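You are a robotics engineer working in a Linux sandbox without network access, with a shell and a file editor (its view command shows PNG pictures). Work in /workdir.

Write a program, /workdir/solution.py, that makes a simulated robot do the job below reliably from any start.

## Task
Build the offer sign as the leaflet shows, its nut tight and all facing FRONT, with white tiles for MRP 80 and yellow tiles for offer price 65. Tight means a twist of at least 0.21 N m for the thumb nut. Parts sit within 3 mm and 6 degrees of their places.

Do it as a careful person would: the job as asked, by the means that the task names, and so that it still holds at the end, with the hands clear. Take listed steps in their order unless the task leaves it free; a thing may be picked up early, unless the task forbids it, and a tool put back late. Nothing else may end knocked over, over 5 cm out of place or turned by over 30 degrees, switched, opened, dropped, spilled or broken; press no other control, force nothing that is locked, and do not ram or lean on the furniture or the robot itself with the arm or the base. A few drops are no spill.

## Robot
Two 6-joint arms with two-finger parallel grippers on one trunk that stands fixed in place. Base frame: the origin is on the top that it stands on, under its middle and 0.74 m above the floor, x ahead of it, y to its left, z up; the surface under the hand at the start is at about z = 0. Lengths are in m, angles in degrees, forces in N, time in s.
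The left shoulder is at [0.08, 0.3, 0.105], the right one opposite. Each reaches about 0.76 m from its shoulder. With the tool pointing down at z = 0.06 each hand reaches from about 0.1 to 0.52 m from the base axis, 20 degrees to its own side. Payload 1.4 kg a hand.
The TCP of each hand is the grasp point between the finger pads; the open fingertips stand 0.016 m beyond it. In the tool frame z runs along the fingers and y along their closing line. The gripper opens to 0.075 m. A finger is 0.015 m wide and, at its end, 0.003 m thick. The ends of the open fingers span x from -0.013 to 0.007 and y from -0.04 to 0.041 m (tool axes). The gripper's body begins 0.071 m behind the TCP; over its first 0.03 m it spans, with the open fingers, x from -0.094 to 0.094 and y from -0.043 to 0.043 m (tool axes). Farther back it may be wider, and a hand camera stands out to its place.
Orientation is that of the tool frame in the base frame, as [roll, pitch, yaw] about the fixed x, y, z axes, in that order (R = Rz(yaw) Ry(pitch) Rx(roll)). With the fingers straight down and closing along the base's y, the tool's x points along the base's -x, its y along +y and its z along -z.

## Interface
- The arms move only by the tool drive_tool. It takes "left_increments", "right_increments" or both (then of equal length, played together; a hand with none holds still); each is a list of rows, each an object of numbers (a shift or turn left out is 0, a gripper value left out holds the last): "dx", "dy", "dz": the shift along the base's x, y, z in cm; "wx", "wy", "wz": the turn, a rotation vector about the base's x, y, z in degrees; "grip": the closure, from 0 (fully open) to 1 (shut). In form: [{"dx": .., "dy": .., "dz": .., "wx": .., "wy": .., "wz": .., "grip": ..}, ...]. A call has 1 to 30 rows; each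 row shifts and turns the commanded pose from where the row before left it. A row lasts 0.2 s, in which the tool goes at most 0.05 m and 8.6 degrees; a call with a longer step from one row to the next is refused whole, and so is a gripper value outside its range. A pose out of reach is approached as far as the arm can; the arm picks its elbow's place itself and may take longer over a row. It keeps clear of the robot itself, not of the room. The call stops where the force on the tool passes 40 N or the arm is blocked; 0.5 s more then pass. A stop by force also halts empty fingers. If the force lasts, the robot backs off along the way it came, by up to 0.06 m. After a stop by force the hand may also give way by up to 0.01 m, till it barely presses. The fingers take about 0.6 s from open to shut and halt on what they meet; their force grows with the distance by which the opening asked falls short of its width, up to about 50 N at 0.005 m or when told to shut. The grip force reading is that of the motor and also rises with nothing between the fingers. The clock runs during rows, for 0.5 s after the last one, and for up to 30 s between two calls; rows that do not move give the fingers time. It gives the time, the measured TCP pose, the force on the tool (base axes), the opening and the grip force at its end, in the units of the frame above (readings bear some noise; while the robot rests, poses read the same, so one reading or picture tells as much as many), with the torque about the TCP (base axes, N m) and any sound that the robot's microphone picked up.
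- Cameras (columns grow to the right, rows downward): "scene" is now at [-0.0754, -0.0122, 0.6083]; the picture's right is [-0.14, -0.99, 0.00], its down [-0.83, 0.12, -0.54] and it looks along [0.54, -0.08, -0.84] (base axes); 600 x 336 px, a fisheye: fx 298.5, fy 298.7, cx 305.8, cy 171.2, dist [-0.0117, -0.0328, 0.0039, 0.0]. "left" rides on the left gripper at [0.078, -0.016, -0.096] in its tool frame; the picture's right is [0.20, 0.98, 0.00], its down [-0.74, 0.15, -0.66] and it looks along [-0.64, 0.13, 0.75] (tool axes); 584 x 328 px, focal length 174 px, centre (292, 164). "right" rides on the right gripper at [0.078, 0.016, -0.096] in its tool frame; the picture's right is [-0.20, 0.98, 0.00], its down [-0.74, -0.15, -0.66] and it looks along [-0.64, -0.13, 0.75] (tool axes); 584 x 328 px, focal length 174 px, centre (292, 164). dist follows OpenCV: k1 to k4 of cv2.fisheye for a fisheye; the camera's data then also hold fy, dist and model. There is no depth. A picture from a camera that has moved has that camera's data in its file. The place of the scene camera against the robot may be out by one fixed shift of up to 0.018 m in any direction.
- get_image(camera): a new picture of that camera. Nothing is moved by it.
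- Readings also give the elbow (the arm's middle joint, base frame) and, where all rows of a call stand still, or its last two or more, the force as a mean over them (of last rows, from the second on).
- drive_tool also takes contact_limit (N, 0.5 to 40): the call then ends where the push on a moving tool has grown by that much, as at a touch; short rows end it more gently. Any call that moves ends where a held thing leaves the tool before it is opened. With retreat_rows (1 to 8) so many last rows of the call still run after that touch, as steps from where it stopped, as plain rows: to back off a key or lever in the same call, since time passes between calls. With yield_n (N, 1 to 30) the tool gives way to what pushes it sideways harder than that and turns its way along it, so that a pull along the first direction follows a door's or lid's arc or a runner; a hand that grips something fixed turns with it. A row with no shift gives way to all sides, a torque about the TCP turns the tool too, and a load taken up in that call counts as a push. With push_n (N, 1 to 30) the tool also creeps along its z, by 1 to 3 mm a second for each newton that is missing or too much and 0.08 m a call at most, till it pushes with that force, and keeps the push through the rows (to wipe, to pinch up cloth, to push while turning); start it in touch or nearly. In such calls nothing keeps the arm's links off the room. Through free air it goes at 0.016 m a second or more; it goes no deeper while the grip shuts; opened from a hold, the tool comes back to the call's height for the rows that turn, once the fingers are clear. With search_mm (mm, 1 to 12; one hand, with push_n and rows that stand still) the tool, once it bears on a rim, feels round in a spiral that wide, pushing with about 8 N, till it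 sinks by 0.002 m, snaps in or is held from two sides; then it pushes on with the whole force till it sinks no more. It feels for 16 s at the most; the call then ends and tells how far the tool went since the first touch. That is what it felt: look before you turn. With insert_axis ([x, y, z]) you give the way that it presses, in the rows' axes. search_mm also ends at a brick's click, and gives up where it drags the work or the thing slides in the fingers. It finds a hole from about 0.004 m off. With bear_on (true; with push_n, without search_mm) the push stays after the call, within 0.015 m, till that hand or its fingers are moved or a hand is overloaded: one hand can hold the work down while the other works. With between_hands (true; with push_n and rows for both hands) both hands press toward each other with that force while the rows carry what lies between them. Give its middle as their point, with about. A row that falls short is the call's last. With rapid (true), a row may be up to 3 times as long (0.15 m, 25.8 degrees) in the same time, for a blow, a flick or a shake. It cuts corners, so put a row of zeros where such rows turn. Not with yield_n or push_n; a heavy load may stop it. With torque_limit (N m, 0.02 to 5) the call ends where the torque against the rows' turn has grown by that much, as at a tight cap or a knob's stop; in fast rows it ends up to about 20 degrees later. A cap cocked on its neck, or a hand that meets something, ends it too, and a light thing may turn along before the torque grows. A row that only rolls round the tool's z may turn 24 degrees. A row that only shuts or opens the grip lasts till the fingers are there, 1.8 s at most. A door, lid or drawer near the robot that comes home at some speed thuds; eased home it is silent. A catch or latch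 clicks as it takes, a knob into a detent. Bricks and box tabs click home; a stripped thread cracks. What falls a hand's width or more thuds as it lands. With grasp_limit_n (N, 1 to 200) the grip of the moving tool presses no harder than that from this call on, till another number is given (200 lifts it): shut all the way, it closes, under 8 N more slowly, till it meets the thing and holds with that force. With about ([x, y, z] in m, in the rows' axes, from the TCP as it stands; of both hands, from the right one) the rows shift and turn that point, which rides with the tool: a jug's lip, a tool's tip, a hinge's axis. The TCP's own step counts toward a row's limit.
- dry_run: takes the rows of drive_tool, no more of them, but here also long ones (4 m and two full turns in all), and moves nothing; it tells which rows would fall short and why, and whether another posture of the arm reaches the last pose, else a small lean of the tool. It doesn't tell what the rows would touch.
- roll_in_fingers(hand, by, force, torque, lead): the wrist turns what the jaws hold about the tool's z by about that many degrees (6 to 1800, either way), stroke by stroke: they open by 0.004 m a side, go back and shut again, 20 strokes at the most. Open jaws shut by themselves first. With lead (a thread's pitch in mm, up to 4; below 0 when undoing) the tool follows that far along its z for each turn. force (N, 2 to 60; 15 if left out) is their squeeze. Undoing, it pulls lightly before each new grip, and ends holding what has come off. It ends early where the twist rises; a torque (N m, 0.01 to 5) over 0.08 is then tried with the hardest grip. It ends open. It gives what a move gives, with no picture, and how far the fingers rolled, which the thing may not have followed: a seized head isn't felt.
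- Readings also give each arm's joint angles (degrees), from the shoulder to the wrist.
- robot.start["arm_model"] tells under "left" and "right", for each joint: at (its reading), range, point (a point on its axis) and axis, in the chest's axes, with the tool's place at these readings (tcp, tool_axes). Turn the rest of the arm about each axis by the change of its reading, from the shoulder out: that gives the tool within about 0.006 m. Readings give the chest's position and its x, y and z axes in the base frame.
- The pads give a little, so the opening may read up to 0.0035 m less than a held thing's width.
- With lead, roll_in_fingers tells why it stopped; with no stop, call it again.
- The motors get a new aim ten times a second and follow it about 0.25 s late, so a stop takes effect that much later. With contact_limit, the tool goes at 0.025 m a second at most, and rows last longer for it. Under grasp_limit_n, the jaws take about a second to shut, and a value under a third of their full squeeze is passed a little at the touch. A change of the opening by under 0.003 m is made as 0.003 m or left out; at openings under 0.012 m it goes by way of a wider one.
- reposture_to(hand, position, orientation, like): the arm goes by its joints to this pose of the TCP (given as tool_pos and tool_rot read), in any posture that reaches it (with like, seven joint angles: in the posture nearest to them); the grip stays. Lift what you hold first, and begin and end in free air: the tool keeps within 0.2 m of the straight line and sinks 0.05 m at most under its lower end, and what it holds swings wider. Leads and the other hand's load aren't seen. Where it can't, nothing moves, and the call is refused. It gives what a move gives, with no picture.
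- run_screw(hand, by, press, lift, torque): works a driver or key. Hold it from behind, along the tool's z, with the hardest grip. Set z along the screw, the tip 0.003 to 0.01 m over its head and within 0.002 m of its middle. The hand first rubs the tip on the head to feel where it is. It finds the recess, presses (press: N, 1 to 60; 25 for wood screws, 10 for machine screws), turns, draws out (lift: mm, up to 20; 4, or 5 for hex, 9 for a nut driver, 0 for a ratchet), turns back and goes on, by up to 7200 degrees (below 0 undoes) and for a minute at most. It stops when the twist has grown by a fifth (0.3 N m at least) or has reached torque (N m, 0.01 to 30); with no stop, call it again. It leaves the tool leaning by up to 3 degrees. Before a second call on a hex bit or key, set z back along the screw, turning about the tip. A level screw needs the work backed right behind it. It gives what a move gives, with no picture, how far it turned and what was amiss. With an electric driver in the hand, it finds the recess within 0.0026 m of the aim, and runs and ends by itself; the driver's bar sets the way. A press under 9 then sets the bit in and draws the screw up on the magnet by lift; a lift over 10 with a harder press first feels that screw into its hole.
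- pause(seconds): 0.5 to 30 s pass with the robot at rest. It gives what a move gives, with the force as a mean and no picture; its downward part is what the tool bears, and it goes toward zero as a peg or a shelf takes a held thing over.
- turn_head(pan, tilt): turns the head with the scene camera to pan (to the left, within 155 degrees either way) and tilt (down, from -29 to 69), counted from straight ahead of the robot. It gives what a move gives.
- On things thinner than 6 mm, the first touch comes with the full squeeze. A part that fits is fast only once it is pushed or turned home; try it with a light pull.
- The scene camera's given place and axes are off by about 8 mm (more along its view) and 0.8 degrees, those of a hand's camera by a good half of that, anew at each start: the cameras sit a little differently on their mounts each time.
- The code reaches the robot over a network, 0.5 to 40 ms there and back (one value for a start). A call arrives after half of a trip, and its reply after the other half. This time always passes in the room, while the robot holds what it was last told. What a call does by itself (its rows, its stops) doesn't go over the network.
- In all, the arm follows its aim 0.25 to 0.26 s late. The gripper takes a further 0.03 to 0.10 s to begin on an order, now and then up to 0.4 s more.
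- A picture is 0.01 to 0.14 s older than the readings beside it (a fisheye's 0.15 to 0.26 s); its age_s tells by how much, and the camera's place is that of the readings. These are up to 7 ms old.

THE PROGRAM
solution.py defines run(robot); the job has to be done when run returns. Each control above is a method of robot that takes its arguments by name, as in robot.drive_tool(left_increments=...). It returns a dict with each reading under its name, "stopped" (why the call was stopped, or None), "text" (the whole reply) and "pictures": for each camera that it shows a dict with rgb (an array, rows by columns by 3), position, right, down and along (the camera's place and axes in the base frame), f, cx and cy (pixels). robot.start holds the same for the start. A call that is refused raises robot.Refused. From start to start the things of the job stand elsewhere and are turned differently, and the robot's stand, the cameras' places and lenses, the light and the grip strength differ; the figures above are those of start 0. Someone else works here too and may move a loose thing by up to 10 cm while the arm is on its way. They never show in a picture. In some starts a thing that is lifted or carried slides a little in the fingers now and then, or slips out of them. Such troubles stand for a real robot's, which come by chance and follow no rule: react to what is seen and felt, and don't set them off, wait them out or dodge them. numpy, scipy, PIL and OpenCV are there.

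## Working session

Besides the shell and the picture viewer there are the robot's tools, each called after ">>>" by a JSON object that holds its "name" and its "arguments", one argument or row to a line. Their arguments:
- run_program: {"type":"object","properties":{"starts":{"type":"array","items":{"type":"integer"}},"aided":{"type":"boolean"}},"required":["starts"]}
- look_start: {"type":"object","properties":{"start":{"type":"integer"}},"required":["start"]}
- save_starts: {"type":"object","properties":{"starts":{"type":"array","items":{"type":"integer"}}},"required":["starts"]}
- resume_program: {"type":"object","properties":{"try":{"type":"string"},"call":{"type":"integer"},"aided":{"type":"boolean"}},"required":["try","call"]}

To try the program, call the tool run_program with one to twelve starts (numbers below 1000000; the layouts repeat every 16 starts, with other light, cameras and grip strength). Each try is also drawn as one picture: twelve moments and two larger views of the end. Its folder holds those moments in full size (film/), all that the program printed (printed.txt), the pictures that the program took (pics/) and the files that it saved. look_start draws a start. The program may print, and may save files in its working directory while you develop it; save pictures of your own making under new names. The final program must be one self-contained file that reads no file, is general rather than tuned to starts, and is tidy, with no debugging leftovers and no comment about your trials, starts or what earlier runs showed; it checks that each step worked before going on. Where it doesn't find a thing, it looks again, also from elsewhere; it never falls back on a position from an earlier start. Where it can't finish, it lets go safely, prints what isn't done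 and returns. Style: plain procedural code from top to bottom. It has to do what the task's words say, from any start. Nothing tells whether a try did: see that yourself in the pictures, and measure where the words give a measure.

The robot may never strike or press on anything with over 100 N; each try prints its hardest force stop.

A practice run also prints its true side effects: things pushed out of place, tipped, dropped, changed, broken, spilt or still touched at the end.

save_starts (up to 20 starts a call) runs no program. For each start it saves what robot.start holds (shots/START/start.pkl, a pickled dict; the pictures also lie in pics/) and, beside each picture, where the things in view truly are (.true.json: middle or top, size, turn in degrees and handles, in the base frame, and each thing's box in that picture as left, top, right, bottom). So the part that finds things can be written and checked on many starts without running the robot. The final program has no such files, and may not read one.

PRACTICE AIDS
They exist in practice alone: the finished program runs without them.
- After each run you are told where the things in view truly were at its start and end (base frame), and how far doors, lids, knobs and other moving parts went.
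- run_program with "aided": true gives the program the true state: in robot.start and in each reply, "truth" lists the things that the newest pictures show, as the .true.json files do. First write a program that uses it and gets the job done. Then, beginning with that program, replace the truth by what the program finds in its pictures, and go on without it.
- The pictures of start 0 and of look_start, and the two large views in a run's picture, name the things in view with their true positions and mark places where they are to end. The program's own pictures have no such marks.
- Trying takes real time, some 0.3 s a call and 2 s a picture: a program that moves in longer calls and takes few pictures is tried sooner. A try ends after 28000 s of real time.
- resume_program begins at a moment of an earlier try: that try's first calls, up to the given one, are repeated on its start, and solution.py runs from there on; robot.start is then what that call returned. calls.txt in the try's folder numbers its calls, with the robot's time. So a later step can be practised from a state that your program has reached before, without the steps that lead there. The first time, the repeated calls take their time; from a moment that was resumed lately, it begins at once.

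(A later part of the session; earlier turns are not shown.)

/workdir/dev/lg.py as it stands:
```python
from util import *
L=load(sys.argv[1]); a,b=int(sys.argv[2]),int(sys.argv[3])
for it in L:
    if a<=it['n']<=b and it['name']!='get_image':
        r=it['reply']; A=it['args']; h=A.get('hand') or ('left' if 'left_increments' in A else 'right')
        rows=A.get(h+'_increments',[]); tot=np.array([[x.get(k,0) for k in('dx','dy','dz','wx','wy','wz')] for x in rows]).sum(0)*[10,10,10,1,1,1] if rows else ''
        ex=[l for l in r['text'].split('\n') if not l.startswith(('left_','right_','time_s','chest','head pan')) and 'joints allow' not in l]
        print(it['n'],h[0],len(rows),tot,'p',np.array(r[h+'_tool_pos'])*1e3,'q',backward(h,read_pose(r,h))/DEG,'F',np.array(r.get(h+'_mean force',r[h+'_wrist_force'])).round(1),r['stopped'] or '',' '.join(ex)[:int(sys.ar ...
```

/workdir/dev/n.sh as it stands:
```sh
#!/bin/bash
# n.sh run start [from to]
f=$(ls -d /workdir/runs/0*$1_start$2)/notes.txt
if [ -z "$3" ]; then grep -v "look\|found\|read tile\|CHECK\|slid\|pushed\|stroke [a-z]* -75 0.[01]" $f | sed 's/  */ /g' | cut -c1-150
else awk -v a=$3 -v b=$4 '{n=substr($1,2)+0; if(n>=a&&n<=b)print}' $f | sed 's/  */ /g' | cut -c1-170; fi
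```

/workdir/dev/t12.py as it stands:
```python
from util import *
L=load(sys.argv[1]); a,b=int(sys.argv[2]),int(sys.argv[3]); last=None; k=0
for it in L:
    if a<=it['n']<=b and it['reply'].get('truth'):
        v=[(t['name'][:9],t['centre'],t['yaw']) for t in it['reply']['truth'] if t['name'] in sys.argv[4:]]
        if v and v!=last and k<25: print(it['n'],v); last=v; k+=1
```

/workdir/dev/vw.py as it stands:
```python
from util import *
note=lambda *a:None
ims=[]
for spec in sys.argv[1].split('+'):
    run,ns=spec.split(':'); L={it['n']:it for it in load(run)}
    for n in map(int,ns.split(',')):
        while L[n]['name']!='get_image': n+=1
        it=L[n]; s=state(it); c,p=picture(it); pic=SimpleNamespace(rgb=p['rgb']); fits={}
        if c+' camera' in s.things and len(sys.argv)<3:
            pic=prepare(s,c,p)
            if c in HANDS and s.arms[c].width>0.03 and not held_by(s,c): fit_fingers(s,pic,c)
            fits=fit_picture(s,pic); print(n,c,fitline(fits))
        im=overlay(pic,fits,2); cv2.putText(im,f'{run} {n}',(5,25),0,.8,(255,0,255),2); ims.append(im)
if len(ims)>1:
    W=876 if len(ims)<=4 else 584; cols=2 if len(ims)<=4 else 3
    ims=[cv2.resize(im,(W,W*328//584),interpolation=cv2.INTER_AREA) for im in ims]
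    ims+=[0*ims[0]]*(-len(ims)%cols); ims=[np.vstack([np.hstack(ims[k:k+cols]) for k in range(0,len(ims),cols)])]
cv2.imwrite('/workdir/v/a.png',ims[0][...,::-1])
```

```bash
cd /workdir/dev; cat ../src/l_hold.py; ./n.sh 31 6 | tail -14 | cut -c1-120;  ./n.sh 31 45 | tail -22 | cut -c1-130
```

```text
from k_seek import *
# ---------------------------------------------------------------- taking hold of parts
# A hold is the tool's pose in the part's frame. The pads lie on upright faces, and the tool may lean along them.
# Holds in one row of a table differ only by a spin that leaves a round part as it is.

RIMS = {"table": 0.0, "foot": ROD_TOP, "rail": RAIL_HEIGHT, "rack": RACK_TOP, "stand": STAND_TOP}


def hold_table(kind, width, opening, spots, most_lean, turns, spins=1):
    """The holds of a kind of part, but for those in which the hand would touch the part or what it stands on."""
    solids, finger = MODELS[kind].solids, FINGER_SKIN + [0, opening / 2, 0]
    top, holds, dislikes, hovers = max(body.corners[:, 2].max() for body in solids), [], [], []
    for x, z in spots:
        for lean in np.arange(-most_lean, most_lean + 1, 7) * DEG:
            hold = shift(x, 0, z) @ turn(1, lean) @ DOWN
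            points = apply(hold, np.vstack([finger, HAND_SKINS["left"]]))
            if depth_in(solids, points).max() < -0.006 and points[:, 2].min() > 0.001:
                for yaw in np.arange(turns) / turns * 2 * np.pi:
                    holds.append(turn(2, yaw + np.arange(spins) / spins * 2 * np.pi) @ hold)
                    dislikes.append(0.5 * abs(lean) + 3 * abs(x))
                    hovers.append(max(top + 0.028 - z, 0.04) + 0.02)
    return SimpleNamespace(width=width, opening=opening, holds=np.array(holds), dislike=np.array(dislikes),
                           hover=np.array(hovers))


HOLDS = {
    "foot": hold_table("foot", 0.008, 0.04, [(0, 0.082)], 28, 24),
    "column": hold_table("column", 0.026, 0.052, [(0, 0.045), (0, 0.058)], 35, 1, 16),
    "rail": hold_table("rail", 0.028, 0.052, [(0, 0.0225)], 35, 2),
    "nut": hold_table("nut", 0.031, 0.055, [(0, 0.0195)], 21, 1, 16),
    "white": hold_table("white", 0.012, 0.034, [(0, 0.044), (0, 0.053)], 42, 2),
    "header": hold_table("header", 0.008, 0.04, [(x, z) for x in (0, -0.05) for z in (0.095, 0.108, 0.12)], 42, 2),
}
HOLDS["yellow"] = HOLDS["white"]
END_HOLDS = {"rail": hold_table("rail", 0.028, 0.052, [(x, 0.0225) for x in (-0.1, -0.05, 0.05, 0.1)], 35, 2)}
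DRAG_HOLDS = {"foot": HOLDS["foot"], "rail": hold_table("rail", 0.028, 0.052, [(-0.06, 0.0225), (0.06, 0.0225)], 35, 2)}


def station(s, parent, place):
    """A place for a part on a parent: its pose, and how far it has to go straight up from there to be free."""
    return SimpleNamespace(pose=pose_of(s, parent) @ place, draw=max(RIMS[parent] - place[2, 3], 0) + 0.004)


def station_of(s, name):
    return station(s, s.things[name].parent, s.things[name].pose)


def joint_margin(q):
    """1 is plenty of room in all joints, 0 none."""
    return np.minimum(joint_room(q) / (6 * DEG) + 0.1, 1)


def clear_margin(s, hand, name, end, kind, at, bodies):
    """The hand's clearance as it comes down open, shuts and lifts; 1 is plenty, 0 none."""
    tools, hovers = end.pose @ kind.holds[at], kind.hover[at[0]]
    heights = np.array([0 * hovers, 0.3 * hovers, 0.6 * hovers, hovers])
    q = within_reach(s, hand, raised(tools, heights))
    coming = arm_room(s, hand, q, kind.opening, bodies + [(name, end.pose, s.things[name].model.solids)], leeway=0.008)
    q = within_reach(s, hand, raised(tools, np.array([[0], [0.5], [1]]) * (end.draw + 0.012)))
    leaving = arm_room(s, hand, q, kind.width, bodies, leeway=0.008)
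    return (np.minimum(coming.min(0) - 0.002, leaving.min(0)) - 0.001) / 0.007


def best_carry(s, name, start, goal, least=0.0, kind=None):
    """The hand and the holds at both ends that leave most margin; None if none leaves `least`."""
    kind, ends, best = kind or HOLDS[s.things[name].kind], (start, goal), None
    bodies = obstacles(s, HANDS, [name] + riders_of(s, name))
    for hand in HANDS:
        q = np.array([[motor_angles(s, hand, raised(end.pose @ kind.holds, height)) for height in (0, end.draw)] for end in ends])
        margins, unchecked = joint_margin(q).min(1), np.ones(q[:, 0].shape[:-1], bool)
        dislike = kind.dislike[:, None] + np.nan_to_num(np.abs(q[:, 0, ..., 4:]) @ [0.15, 0.06])
        dislike += sum(np.linalg.norm((end.pose - BASE[hand])[:2, 3]) for end in ends)
        while True:
            worth = np.where(margins > least, margins - dislike, -np.inf)
            rows = np.argsort(-worth.max(-1).min(0))[:5]
            spins = np.argsort(-worth[:, rows], axis=-1)[..., :3]
            row, (first, last), top = rows[0], spins[:, 0, 0], worth[:, rows[0]].max(-1).min()
            if top <= (best.worth if best else -np.inf):
                break
            if not unchecked[[0, 1], row, [first, last]].any():
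                best = SimpleNamespace(worth=top, margin=margins[[0, 1], row, [first, last]].min(), hand=hand,
                                       kind=kind, hold=kind.holds[row, first], last_hold=kind.holds[row, last],
                                       hover=kind.hover[row])
                break
            for k, end in enumerate(ends):
                at = np.repeat(rows, spins.shape[-1]), spins[k].ravel()
                room = clear_margin(s, hand, name, end, kind, at, bodies)
                margins[k][at], unchecked[k][at] = np.minimum(margins[k][at], room), False
    return best


def look_before_grasp(s, hand, name, first):
    """Makes sure that the part is still there. One in a holder stays put, so from close by it need not show."""
    loose = parent_of(s, name) == "table"
    for _ in range(2):
        pic = look(s, hand)
        if pic.doubtful and look(s, "scene").moved:
            raise Setback("something has been moved")
        fit = pic.fits[name]
        if fit is None or fits_well(fit) or not loose and (fit.share > 0.25 or not first):
            return
    if loose and not riders_of(s, name):
        forget(s, name)
    raise Setback(f"the {name} doesn't show where it was")


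def approach(s, name, hand, hold, hover, opening):
    """Brings the open fingers round a part."""
    def tool(height):
        return raised(pose_of(s, name) @ hold, height)

    park(s, OTHER[hand])
    set_opening(s, hand, opening)
    travel(s, hand, within_reach(s, hand, tool(hover)))
    for k, height in enumerate((0.014, 0.002)):
        look_before_grasp(s, hand, name, k == 0)
        line_to(s, hand, tool(height), pace=0.6, rest=2)
    if settle(s, hand, tool(0), np.eye(4), spread_of(1.2, 0.9, 1, 1.5, 2, 1.5)) > 3:
        raise Setback(f"the fingers don't get round the {name}")


def grasp(s, name, hand, force=200):
    kind = HOLDS[s.things[name].kind]
    set_opening(s, hand, 0, grasp_limit_n=force)
    if abs(s.arms[hand].width + 0.001 - kind.width) > 0.003:
        note("missed", hand, s)
        set_opening(s, hand, kind.opening)
        loosen(s, name, spread_of(4, 4, 1, 2, 2, 5))
        raise Setback(f"the fingers didn't close on the {name}")


def allow_for_slide(s, name, distance, angle):
    """A held part may have slid along the pads by so many millimetres and degrees."""
    loosen(s, name, spread_of(distance, 0.1, distance, 0.04, angle, 0.04), inverse(s.things[name].pose))


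def pick(s, name, carry):
    """Takes a part and lifts it free. The pads centre it between them and lay its faces along them."""
    hand, start = carry.hand, station_of(s, name)
    s.origin = s.things[name].parent, s.things[name].pose
    note("PICK", name, hand, carry.margin, carry.hold @ DOWN)
    approach(s, name, hand, carry.hold, carry.hover, carry.kind.opening)
    grasp(s, name, hand)
    offset = to_twist(inverse(pose_of(s, hand)) @ pose_of(s, name) @ carry.hold) * [1, 0, 1, 0, 1, 0]
    enter(s, name, hand, from_twist(offset) @ inverse(carry.last_hold), np.zeros(6), s.things[name].kind)
    loosen(s, name, spread_of(1.5, 0.3, 1.5, 0.4, 1.5, 0.4), carry.last_hold)
    line_to(s, hand, raised(pose_of(s, hand), start.draw + 0.02), pace=0.4, rest=2)
    note("lifted", hand, s)


def move_part(s, name, pose, **options):
    """Takes a held part along a straight line to the pose."""
    thing = s.things[name]
    line_to(s, thing.parent, pose @ inverse(thing.pose), thing.pose[:3, 3], **options)


def carry_to(s, name, pose):
    thing = s.things[name]
    travel(s, thing.parent, within_reach(s, thing.parent, pose @ inverse(thing.pose), thing.pose[:3, 3]), pace=0.7)


def let_go(s, name, parent, place, spread):
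    """Opens the hand, enters the part at its place and draws the hand up from it."""
    thing = s.things[name]
    hand, top = thing.parent, max(body.corners[:, 2].max() for body in thing.model.solids)
    relax(s, hand)
    set_opening(s, hand, HOLDS[thing.kind].opening)
    enter(s, name, parent, place, spread, thing.kind)
    tool = pose_of(s, hand)
    line_to(s, hand, raised(tool, max(pose_of(s, name)[2, 3] + top + 0.035 - tool[2, 3], 0.04)), pace=0.6, rest=2)


def set_down(s, name, spot):
    """Stands a held part on the table."""
    hand = parent_of(s, name)
    carry_to(s, name, raised(spot, 0.025))
    allow_for_slide(s, name, 2, 3)
    look(s, hand)
    move_part(s, name, raised(spot, -0.003), pace=0.25, rest=3)
    let_go(s, name, "table", on_table(pose_of(s, name)), spread_of(3, 3, 0.1, 0.05, 0.05, 2 * (name not in ROUND)))
    look(s, hand)
    note("set down", name, s)


def free_spots(s, name, keep_clear=()):
    """Poses on the table, in random order, where the head has seen room all round the part."""
    x, y, yaw = s.random.uniform([0.1, -0.42, -np.pi], [0.52, 0.42, np.pi], (1500, 3)).T
    poses = shift(x, y, 0) @ turn(2, yaw)
    points = apply(poses, PART_SKINS[s.things[name].kind][::2])
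    room = clearance(s, obstacles(s, HANDS, [name]) + list(keep_clear), points, table=False).min(-1)
    cells = ((points[..., :2] - GRID[0, 0]) / (2 * CELL)).T
    room = np.minimum(room, 2 * CELL * ndimage.map_coordinates(ndimage.distance_transform_edt(s.seen), cells).min(0) + 0.02)
    return poses[room > min(0.035, 0.7 * room.max())]


def needs_detour(s, name, goal):
    """Whether a part would get to its goal much more easily from another spot on the table."""
    direct = best_carry(s, name, station_of(s, name), goal)
    least = direct.margin + 0.35 if direct else 0
    return least < 0.85 and best_carry(s, name, goal, goal, least) is not None


def set_aside(s, name, later, goal, keep_clear=()):
    """Moves a part to a free spot from which it can be carried to its goal, as things will stand `later`."""
    start, spots, best = station_of(s, name), free_spots(s, name, keep_clear), None
    kind = None if best_carry(s, name, start, start, 0.3) else END_HOLDS.get(name)
    way = sum(np.linalg.norm((spots - end.pose)[:, :2, 3], axis=1) for end in (start, goal))
    for spot in spots[np.argsort(way)][:80]:
        between, least = station(s, "table", spot), best[0] if best else 0.1
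        second = best_carry(later, name, between, goal, least)
        first = second and best_carry(s, name, start, between, least, kind)
        if first:
            best = min(first.margin, second.margin), first, spot
            if best[0] > 0.8:
                break
    if best is None:
        raise Setback(f"there is no spot to set the {name} aside")
    pick(s, name, best[1])
    set_down(s, name, best[2])
#1043 1023s PICK header left 1 [ 0. 0. 120. 0. -28. 0.]
#1048 1025s SETBACK the header doesn't show where it was
#1051 1027s PICK header left 1 [ 0. 0. 120. 0. -28. 0.]
#1056 1030s SETBACK the header doesn't show where it was
#1059 1032s PICK header left 1 [ 0. 0. 120. 0. -28. 0.]
#1064 1034s SETBACK the header doesn't show where it was
#1067 1036s PICK header left 1 [ 0. 0. 120. 0. -28. 0.]
#1072 1039s SETBACK the header doesn't show where it was
#1075 1041s PICK header left 1 [ 0. 0. 120. 0. -28. 0.]
#1080 1043s SETBACK the header doesn't show where it was
#1083 1045s PICK header left 1 [ 0. 0. 120. 0. -28. 0.]
#1088 1048s SETBACK the header doesn't show where it was
#1091 1050s PICK header left 1 [ 0. 0. 120. 0. -28. 0.]
#1096 1052s SETBACK the header doesn't show where it was
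#434 546s lifted right F=[-0.5 0.6 -4.2] T=[-0.02, -0.1, 0.05] w=11.1
#446 561s lined tile 4 [ 1. 0.9 -0.5 -0.7 -0.3 -0.6] err [12.5 0.4 0.3 0.4]
#451 564s lined tile 4 [-0.1 0.2 -0.4 -0.9 -0.1 -0.6] err [12.3 0.9 0.4 0.4]
#452 566s dip right [ 0.1 0.5 -5.3 -1.6 -0.7 -0.6] F=[-1.8 -1.4 0.7] T=[0.0, -0.09, -0.06] w=11.1
#454 568s lower right -14.3 [ 0.2 0.1 -15.3 -0.6 -0.1 -0.2] F=[4.1 5.1 3.5] T=[-0.05, 0.1, -0.06] w=11.1
#459 572s placed tile 4 [ 0.1 0. -0.1 -0.3 0.2 0.1] err [12.5 0.8 -0.4 0. ]
#464 576s PICK tile 3 right 0.981 [ 0. 0. 53. 0. 21. 0.]
#474 582s lifted right F=[-0.4 -0.2 -3.8] T=[0.03, -0.05, -0.04] w=11.1
#493 605s lined tile 3 [-0.5 -0.5 -0.4 -0.6 0.4 -0.6] err [12.2 1.6 -0.6 0.3]
#497 607s lined tile 3 [-0.5 -0.5 -0.3 -0.5 0.4 -0.3] err [12.1 1.6 -0.6 -0.3]
#500 609s lined tile 3 [-0.4 -0.2 -0.4 -0.6 0.4 -0.8] err [12.5 1.7 -0.7 0.1]
#501 611s dip right [ 0. 0.2 -5. -1.6 0.1 -1. ] F=[-1.6 -0. 1.3] T=[-0.09, 0.0, -0.04] w=11.1
#503 613s lower right -13.7 [ -0.8 0.7 -12.6 -0. 0.3 -0. ] F=[4.9 2.4 2.8] T=[0.01, 0.15, -0.07] w=11.1
#504 614s lower right -19 [ -0.9 0.4 -16.3 0.3 0.3 -0. ] F=[5.2 2. 3.8] T=[-0.08, 0.1, -0.09] w=11.1
#509 617s placed tile 3 [ 0. 0. 0. -0. 0. -0.6] err [12.4 1.6 -0.3 -0.7]
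#514 622s PICK header left 1 [ 0. 0. 108. 0. -21. 0.]
#524 628s lifted left F=[-6.7 -0.2 -5.3] T=[-0.05, -0.11, 0.03] w=7.4
#549 655s lined header [-0.2 -0.2 0.4 -0. 0.5 -0.1] err [12.5 1.6 -0.3 -0.3]
#555 659s lined header [-0. -0.1 1. -0. 0.3 0. ] err [12.7 1.5 -0.6 -0.2]
#556 661s dip left [ -0. -0. -10.2 0.4 2.7 0. ] F=[-1.7 4. -2.2] T=[-0.16, -0.1, -0.02] w=7.4
#558 664s lower left -19 [ 0.1 0.6 -16.2 -0. -0.1 0.1] F=[ 1.1 -5.2 6.9] T=[0.43, 0.24, -0.02] w=7.4
#563 668s placed header [ 0.2 0. -0. -4.8 0. 0. ] err [ 7.4 -0.8 -0.3 -0.1]
```

```bash
cd /workdir/dev; python lg.py 31/45 556 563 200; python t12.py 31/45 555 566 "header board"; grep -h "placed header" ../runs/02[5-9]*/notes.txt ../runs/03*/notes.txt | awk '{print}' | sed 's/  */ /g' | cut -d' ' -f5-20 | tail -32; ./n.sh 31 6 1043 1050; python vw.py 31/6:1047,1043+31/45:562,563
```

```text
556 l 7 [  2.51  -7.31 -16.81   3.43   1.19   0.04] p [152.7  22.6 222.8] q [-70.55   1.58  79.79  80.92  -1.06 -10.53] F [-1.7  4.  -2.2]  
558 l 8 [-0.57  8.5  -3.71 -4.02 -2.24  0.29] p [151.6  27.9 217.3] q [-70.48  -2.98  86.13  76.11  -1.19 -10.55] F [ 1.1 -5.2  6.9]  
559 l 2 [-1.52 -0.91  2.33  0.45  0.79 -0.19] p [151.4  27.8 217.3] q [-70.46  -2.99  86.14  76.08  -1.05 -10.44] F [ 0.3 -1.2  0.2]  
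560 l 1 [0 0 0 0 0 0] p [151.4  27.8 217.3] q [-70.46  -2.99  86.14  76.08  -1.05 -10.44] F [-0.7 -0.2 -0.3]  
561 l 9 [ 1.03  5.91 60.68 -2.7  -1.32 -0.34] p [154.1  27.4 271.9] q [-69.97   0.8   69.01  86.87  -0.98 -10.18] F [-0.8 -0.  -4.1]  
555 [('header bo', [0.152, 0.03, 0.192], -60.0)]
556 [('header bo', [0.154, 0.027, 0.175], -60.0)]
558 [('header bo', [0.153, 0.029, 0.169], -60.0)]
560 [('header bo', [0.158, 0.032, 0.169], -60.0)]
[-0.2 -0.1 -0.2 0.3 0.1 0.1] err [ 0.7 2.6 -0.1 0.6]
[ 0. 0. -0.3 0.1 -0.1 0.1] err [ 0.3 2.1 -0.4 -0.1]
[ 0.2 0. -0.4 0.1 -0. -0.1] err [ 1.6 -3.2 -0.5 0.2]
[-0.1 0.1 -0.3 -0.1 -0.1 0.1] err [ 7.3 0.8 -0.5 0.8]
[ 0.2 -0. 0.1 -0.1 0. -0.1] err [-2.5 4.8 0.1 0.2]
[ 0. 0.2 -0.5 -0.1 -0. 0. ] err [-3.7 -4. -0.4 -0.6]
[-0.1 -0. -0.3 -0. 0. -0.1] err [14.1 2. -0.3 0.1]
[ 0.1 -0.1 -0.3 0.9 -0.3 0.1] err [15.9 1.4 -0.2 0.6]
[ 0. 0. 0. -0. 0. -0.1] err [-8. 1.6 -0.2 -0.1]
[ 0.1 -0.1 -0.7 0.8 0.2 -0.5] err [-2.8 -3.4 -0. -0.5]
[ 0.1 -0. 0.1 -0.1 0.1 -0.3] err [ 7.5 -2.1 0. -0.5]
[-0. 0.1 -0.2 -0. -0. -0.1] err [ 2.9 -4.8 -0.2 -0.4]
[ 0.2 0.1 -0.3 0.1 -0.2 -0.1] err [-0.6 -3.2 -0.2 -0.3]
[ 0.2 -0.1 -0.2 -0.1 -0.1 -0.1] err [-11.9 1.8 -0.2 -0.2]
[ 0.1 -0. -0.3 0.1 -0. -0.2] err [ 2.3 2.2 -0.3 -0.2]
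[ 0.3 -0.1 -0.3 0.4 0. -0. ] err [ 1.4 -2.2 -0.2 0. ]
[ 0.1 -0.1 -1.6 0.6 0.2 -0.3] err [-1.2 -4.6 -1.3 -0.1]
[-0. -0.1 -0.3 0.1 -0.1 0.1] err [-1.2 2.2 -0.3 0.6]
[-0.1 -0. -0.7 -0.2 -0. 0.1] err [-1.9 -0.8 -0.9 0. ]
[ 0.2 -0.1 -0.3 -0.2 -0. 0.1] err [-8.4 0.9 -0.3 0.4]
[ 0.2 0. -0.6 -0.1 -0. 0.1] err [-2.2 2.1 -0.8 -0.2]
[ 0. -0.1 0. 0.1 -0. -0.1] err [ 5.6 -4.4 0.1 -0.5]
[ 0. 0. 0.2 -0.1 -0. 0.1] err [-9.7 4.7 -0.1 0.7]
[ 0.1 -0.1 -0.3 -0.2 -0.1 0. ] err [-4.9 1.7 -0.2 0. ]
[ 0.1 -0. -0.3 0.2 -0.1 -0.2] err [-3.4 -3.2 -0.4 0.1]
[-0. -0.1 -0.7 -0. 0.1 -0.1] err [ 1.4 -4.7 -0.8 -0. ]
[-0.1 0. -0.8 -0. -0.5 0.2] err [ 4.9 0. -0.9 0.5]
[ 0.3 0. -0.2 0.1 0.2 -0.2] err [ 0.3 3.6 -0.6 0.7]
[ 0.2 0. -0. -4.8 0. 0. ] err [ 7.4 -0.8 -0.3 -0.1]
#1043 1022s look scene foot:0.97 rail:0.84 rack:0.96 stan:0.66 nut:1.00
#1043 1023s PICK header left 1 [ 0. 0. 120. 0. -28. 0.]
#1047 1025s look left stan:0.95 head:0.01!
#1048 1025s look left stan:0.95 head:0.01!
#1048 1025s SETBACK the header doesn't show where it was
1047 left stan:0.95 head:0.01!
1043 scene foot:0.97 rail:0.84 rack:0.96 stan:0.66 head:0.86 nut:1.00 t0:0.73 t1:1.00 t2:0.93 t3:0.92 t4:0.89 t5:0.93
562 right foot:0.91 rail:0.98 rack:1.00 stan:0.87 head:0.99 nut:0.75 colu:0.84 t0:1.00 t1:1.00 t2:1.00 t3:0.90 t4:0.95 t5:0.95
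563 left foot:1.00 rail:0.95 rack:0.74 stan:1.00 head:0.82 nut:0.50 t0:0.72 t1:0.48 t3:0.72 t4:0.32!
```

View /workdir/v/a.png

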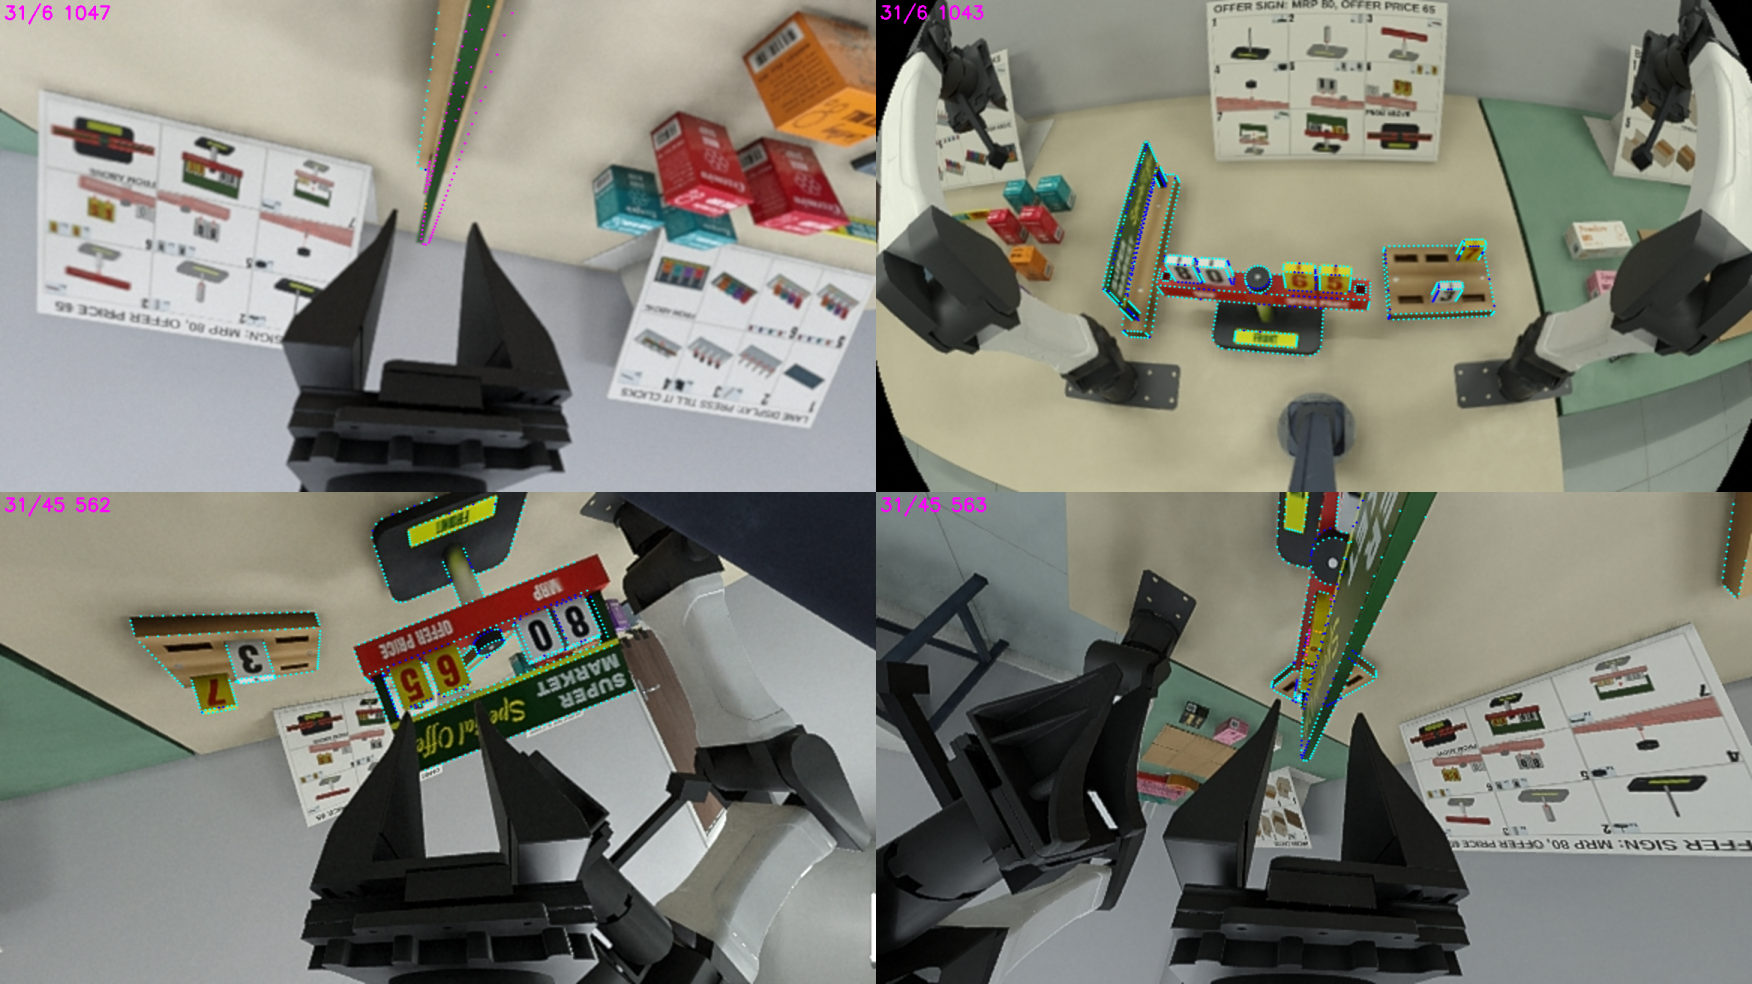

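```bash
cd /workdir/dev; ./n.sh 31 6 | grep -v "lined\|lower\|dip\|lifted" | head -60 | cut -c1-120; python t12.py 31/6 1 1050 "header board" | head
```

```text
#37 53s rail front -1 0 0
#39 63s site 726 [185.6 69. 0. -0. -0. -94.3] 2.36 5.94 ['rail']
#39 73s PUSH left [ -47.5 69.2 20. -0. -0. -165. ] [ 16.4 -45. 0. 0. 0. 40. ]
#67 95s foot foot err [ 1.8 -2.4 0. -0.6] [ 0.1 4.4 0. 0. 0. -5.1]
#70 98s PUSH left [ 44.4 -74.1 20. 0. 0. 45. ] [-5.1 26.2 -0. -0. 0. 22. ]
#90 113s foot foot err [ 2.7 -1.8 -0. 0.2] [ 0.7 0.1 -0. -0. 0. -3.4]
#93 117s PICK rail right 1 [ 0. 0. 22.5 -11. 0. 179.7]
#112 140s set down rail err [ 2.1 -3.6 -0. 0.2]
#116 146s PUSH left [-57.4 71.2 20. 0. 0. 75. ] [ 5.4 -27. 0. 0. -0. 22.7]
#138 161s foot foot err [ 1.6 -3. 0. 0.4] [-2.2 -0.3 0. 0. 0. -1.4]
#141 166s site 2 [185.6 69. 0. -0. -0. -95.7] 0.627 4.31 []
#141 172s SLIDE left [ 0. 0. 82. 0. 0. 30.] [185.6 69. 0. 0. 0. -95.7]
#164 191s foot foot err [ 1.9 -2.2 0. -0.1] [ 2.3 -11.5 -0. 0. -0. 1.6]
#167 196s site 0 [173.9 67.6 0. -0. 0. -94.1] 0.0737 3.47 []
#167 200s PICK column left 1 [ 0. 0. 58. 0. -35. 0.]
#258 275s NOT IN column [-106.31]
#320 321s NOT IN column [-105.84]
#386 371s NOT IN column [-104.37]
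#458 436s NOT IN column [0.08]
#487 456s NOT IN column [-16.06]
#524 485s placed column [-0.2 0.2 0.1 0.2 -0.2 -0. ] err [ 1.7 -3. 0.1 -0. ]
#529 490s PICK rail right 1 [ 0. 0. 22.5 21.9 -0. 178.7]
#548 503s SETBACK the rail slipped out
#555 509s rail front 1 0.924 0
#555 509s PICK rail left 1 [ 0. 0. 22.5 0. -7. 0. ]
#600 551s NOT IN rail [-16.25]
#621 570s NOT IN rail [-16.12]
#635 582s placed rail [ 0.2 -0. 0. -0. 0.2 0. ] err [ 2.6 -2.4 0. -0.2]
#640 587s PICK nut right 0.781 [ 0. 0. 19.5 8.2 19.9 -44.5]
#708 641s placed nut [ 0. 0. 0.7 -0.1 0.1 0. ] err [ 1.5 -2.3 0.7 -0. ]
#836 852s stroke left -75 0.31 F=[ 2.5 -4.1 3.1] T=[-0.09, -0.05, 0.31] w=30.8 5.43 2.06
#847 862s stroke left 16 0.56 F=[-1.8 6.3 -6.6] T=[0.09, 0.03, 0.56] w=29.7 6.42 2.05
#856 868s nut nut [ 0. -0.1 120.2 -0.5 0. 0. ] [ 0.8 -0.1 86.1 0.1 0.1 -0.1] err [ 1.6 -1.9 0.3 0. ]
#859 871s PICK tile 2 left 0.368 [ 0. 0. 53. 0. -35. 0.]
#900 907s placed tile 2 [-0.1 0.1 0.5 -0.2 -0.1 -0.5] err [ 1.9 -2.2 0.7 -0.8]
#905 912s PICK tile 0 right 1 [ 0. 0. 53. 32.8 -0. 177. ]
#940 937s NOT IN tile 0 [-1.63]
#956 948s placed tile 0 [-0.1 -0. 0.5 0.1 -0.1 -0.1] err [ 2.7 -3. 0.7 -0.4]
#959 950s PICK tile 4 right 1 [ 0. 0. 53. 21.9 -0. 178.7]
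#993 979s placed tile 4 [-0. 0. 0.6 -0.3 -0.1 0.2] err [ 1.8 -2.9 0.5 -0.2]
#996 982s PICK tile 3 right 1 [ 0. 0. 53. 21.9 -0. 178.7]
#1030 1012s placed tile 3 [-0. 0. 0.2 -0.2 -0. 0.1] err [ 1.6 -2.9 0.1 -0.2]
#1035 1018s PICK header left 1 [ 0. 0. 120. 0. -28. 0.]
#1040 1021s SETBACK the header doesn't show where it was
#1043 1023s PICK header left 1 [ 0. 0. 120. 0. -28. 0.]
#1048 1025s SETBACK the header doesn't show where it was
#1051 1027s PICK header left 1 [ 0. 0. 120. 0. -28. 0.]
#1056 1030s SETBACK the header doesn't show where it was
#1059 1032s PICK header left 1 [ 0. 0. 120. 0. -28. 0.]
#1064 1034s SETBACK the header doesn't show where it was
#1067 1036s PICK header left 1 [ 0. 0. 120. 0. -28. 0.]
#1072 1039s SETBACK the header doesn't show where it was
#1075 1041s PICK header left 1 [ 0. 0. 120. 0. -28. 0.]
#1080 1043s SETBACK the header doesn't show where it was
#1083 1045s PICK header left 1 [ 0. 0. 120. 0. -28. 0.]
#1088 1048s SETBACK the header doesn't show where it was
#1091 1050s PICK header left 1 [ 0. 0. 120. 0. -28. 0.]
#1096 1052s SETBACK the header doesn't show where it was
1 [('header bo', [0.285, 0.278, 0.071], 0.0)]
183 [('header bo', [0.285, 0.275, 0.071], 0.0)]
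```

```bash
cd /workdir/dev; ./n.sh 31 6 167 262 | grep -v look | cut -c1-140; python lg.py 31/6 168 186 170 | cut -c1-190; python t12.py 31/6 167 262 "sign column" | cut -c1-100 | tail -22
```

```text
#167 196s site 0 [173.9 67.6 0. -0. 0. -94.1] 0.0737 3.47 []
#167 200s PICK column left 1 [ 0. 0. 58. 0. -35. 0.]
#181 209s lifted left F=[-0.2 -1.2 -4.8] T=[0.05, -0.08, 0.05] w=23.1
#201 229s lined column [-8.8 12.1 0.8 2.7 1.4 12.8] err [ 2.8 -2. 14.8 -0. ]
#213 238s lined column [-9.2 12.1 0.5 4.2 2.5 4.3] err [ 2.9 -1.5 14.5 -0. ]
#225 246s lined column [-8.9 12.3 0.5 4.3 2.6 3.7] err [ 3. -0.8 14.6 -0. ]
#237 255s lined column [-9.2 12.1 0.5 3.7 2.4 5. ] err [ 2.8 -1.5 14.5 -0. ]
#247 262s CHECKPOINT umn0
#248 263s dip left [-9. 13.7 -5.2 2.9 3.5 4.9] F=[-0.5 1.9 -1. ] T=[0.04, -0.07, 0.0] w=23.1
#250 265s lower left -14.6 [ -8.3 14.3 -14.3 3.2 1.7 1.4] F=[ 2.6 -2.5 4.6] T=[0.24, -0.13, 0.1] w=23.1
#251 266s lower left -23.3 [ -6.3 15.2 -19.9 3.5 1.1 1.4] F=[ 7. -0.2 4.8] T=[0.21, -0.08, -0.06] w=23.1
#252 267s lower left -28.9 [ -4.6 16.5 -26. 3.6 1. 1.5] F=[ 6.3 -0.9 4.8] T=[0.19, -0.09, -0.06] w=23.1
#253 268s lower left -51 [ -3.4 18.6 -45.8 4.3 0.3 1.6] F=[ 7.4 -0.4 5.1] T=[0.14, 0.03, -0.12] w=23.1
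#254 270s lower left -70.8 [ 6.4 18.6 -64.6 3.8 -1.1 1.5] F=[5.1 0.4 3. ] T=[0.17, -0.11, -0.02] w=23.1
#255 271s lower left -89.6 [ 17.4 7. -81.3 1.7 -3. -0.1] F=[ 3.9 -2.1 2.7] T=[0.14, -0.07, 0.01] w=23.1
#256 272s lower left -106 [ 17.7 -1.1 -98.9 -0. -3.5 -1.3] F=[-1. -3.3 2.4] T=[0.08, -0.01, 0.05] w=23.1
#257 274s lower left -123 [ 23. 1.9 -106.3 0.6 -4.8 -1.4] F=[-2.3 -2.8 10.3] T=[0.16, 0.11, 0.09] w=23.1
#258 275s lower left -123 [ 22.9 2. -106.3 0.6 -4.8 -1.4] F=[-0.8 -1. 9.2] T=[0.06, 0.14, -0.02] w=23.1
#258 275s NOT IN column [-106.31]
168 l 1 [0 0 0 0 0 0] p [335.1 462.2 308.1] q [ 29.92 -10.31  79.29  65.84  -1.32  -0.62] F [ 0.6 -1.4 -3. ]  stops so far: 1
169 l 0  p [335.3 462.1 307.9] q [ 29.91 -10.22  79.2   65.93  -1.26  -0.56] F [ 0.  -0.3 -0.3]  stops so far: 1
170 l 9 [  51.54 -102.92 -199.37   -1.94   11.82  -35.86] p [388.1 362.9 114.3] q [ 12.66  -6.72 116.78  37.22   7.42  14.55] F [0.8 1.  2.8]  stops so far: 1
172 l 8 [ -3.31   0.15 -46.     1.14   0.21   0.21] p [383.9 361.1  70.4] q [ 12.39  -6.12 126.62  26.3    7.28  14.99] F [-0.4  1.4  3.1]  stops so far: 1
174 l 4 [ -0.48  -0.92 -12.63  -0.56   0.14   1.02] p [384.6 359.1  58. ] q [ 11.91  -5.   128.51  23.43   6.9   14.37] F [-0.   2.   3.2]  stops so far: 1
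175 l 3 [ 4.34  2.06  2.88  0.5  -0.61 -1.3 ] p [386.1 359.7  57.1] q [ 11.97  -4.65 128.46  23.04   7.04  14.82] F [-1.5  0.2  2.1]  stops so far: 1
176 l 3 [-5.2   0.73 -2.84 -0.11  1.48  1.02] p [385.7 360.6  55.8] q [ 12.09  -4.46 128.52  22.98   6.95  14.79] F [-1.5 -0.3  1.8]  stops so far: 1
177 l 3 [ 0.38 -1.38  4.76 -0.45 -0.91 -0.24] p [385.6 360.6  56. ] q [ 12.13  -4.48 128.48  23.05   7.01  14.74] F [1.8 0.6 0.6]  stops so far: 1
178 l 3 [-0.54 -0.1   0.02 -0.11  0.12  0.05] p [385.6 360.4  56. ] q [ 12.09  -4.49 128.49  23.05   6.99  14.71] F [2.2 0.5 0.1]  stops so far: 1
179 l 3 [-0.38 -0.28 -0.16 -0.02  0.1  -0.  ] p [385.4 360.4  55.9] q [ 12.1   -4.52 128.55  23.03   7.    14.72] F [3.5 0.4 0.6]  stops so far: 1
180 l 1 [0 0 0 0 0 0] p [385.4 360.4  55.9] q [ 12.16  -4.5  128.52  23.07   7.13  14.77] F [4.1 0.8 1.4]  stops so far: 1
181 l 6 [ 6.39  1.39 34.63  0.49 -2.24 -0.  ] p [383.7 360.7  78.1] q [ 12.27  -6.61 125.2   28.29   7.14  14.83] F [-0.2 -1.2 -4.8]  stops so far: 1
182 l 0  p [383.5 360.4  77.8] q [ 12.2   -6.57 125.2   28.34   7.08  14.79] F [-0.5 -0.1  0. ]  stops so far: 1
183 l 24 [-208.43 -288.85  143.8    10.05   -0.63  -72.28] p [190.2  75.  212.8] q [-58.36 -22.14 106.15  61.29   6.31  14.7 ] F [ 3.8  1.  -5.7]  stops so far: 1
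185 r 0  p [ 336.2 -462.7  304.2] q [-30.65 -10.81  80.87  64.54  -0.35  -0.24] F [0.7 0.3 0.3]  stops so far: 1
186 r 15 [-142.06  371.87 -141.17   37.73   50.06   57.01] p [198.7 -92.8 164.9] q [ 29.99  -2.13 106.76  74.59 -36.13  19.83] F [ 0.3 -0.3  2.1]  stops so far: 1
185 [('sign colu', [0.186, 0.074, 0.167], 43.0)]
189 [('sign colu', [0.186, 0.074, 0.162], 42.0)]
190 [('sign colu', [0.186, 0.074, 0.161], 42.0)]
191 [('sign colu', [0.186, 0.076, 0.16], 51.0)]
192 [('sign colu', [0.185, 0.076, 0.161], 51.0)]
193 [('sign colu', [0.185, 0.077, 0.161], 50.0)]
194 [('sign colu', [0.185, 0.077, 0.159], 54.0)]
195 [('sign colu', [0.184, 0.077, 0.16], 54.0)]
196 [('sign colu', [0.184, 0.078, 0.16], 54.0)]
198 [('sign colu', [0.184, 0.078, 0.16], 53.0)]
199 [('sign colu', [0.184, 0.078, 0.16], 54.0)]
203 [('sign colu', [0.184, 0.078, 0.158], 51.0)]
204 [('sign colu', [0.184, 0.078, 0.16], 49.0)]
205 [('sign colu', [0.184, 0.078, 0.16], 47.0)]
207 [('sign colu', [0.184, 0.078, 0.16], 46.0)]
208 [('sign colu', [0.184, 0.078, 0.16], 45.0)]
217 [('sign colu', [0.184, 0.078, 0.16], 46.0)]
222 [('sign colu', [0.184, 0.077, 0.16], 45.0)]
228 [('sign colu', [0.184, 0.078, 0.16], 45.0)]
231 [('sign colu', [0.184, 0.078, 0.16], 46.0)]
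246 [('sign colu', [0.184, 0.078, 0.16], 47.0)]
247 [('sign colu', [0.184, 0.078, 0.16], 46.0)]
```

```bash
cd /workdir/dev; ./n.sh 31 6 181 214 | grep look | cut -c1-140; python vw.py 31/6:184,187,188,201 > /dev/null
```

```text
#184 214s look left foot:1.00 rail:0.93 rack:0.89 colu:0.54 t0:0.87 t1:0.46 t2:0.93 t3:0.20! t4:0.32! t5:0.71
#187 219s look left foot:1.00 rail:0.93 rack:0.87 colu:0.76 t0:0.87 t1:0.46 t2:0.92 t3:0.14! t4:0.45! t5:0.82
#188 220s look right foot:1.00 rail:0.98 rack:0.63 stan:0.81 head:0.93 nut:1.00 colu:0.71 t0:1.00 t1:1.00 t2:0.93 t3:0.90 t4:0.87 t5:1.00
#200 228s look left foot:1.00 rail:0.94 rack:0.87 colu:0.84 t0:0.80 t1:0.81 t2:0.83 t3:0.72 t4:0.39! t5:0.55
#201 229s look right foot:1.00 rail:0.98 rack:0.64 stan:0.82 head:0.93 nut:1.00 colu:0.78 t0:1.00 t1:1.00 t2:0.88 t3:0.86 t4:0.94 t5:1.00
#212 237s look left foot:1.00 rail:0.94 rack:0.79 colu:0.73 t0:0.89 t1:0.67 t2:0.77 t3:0.56 t4:0.51 t5:0.75
#213 238s look right foot:1.00 rail:0.98 rack:0.60 stan:0.79 head:0.89 nut:1.00 colu:0.61 t0:1.00 t1:1.00 t2:0.83 t3:0.89 t4:0.92 t5:1.00
```

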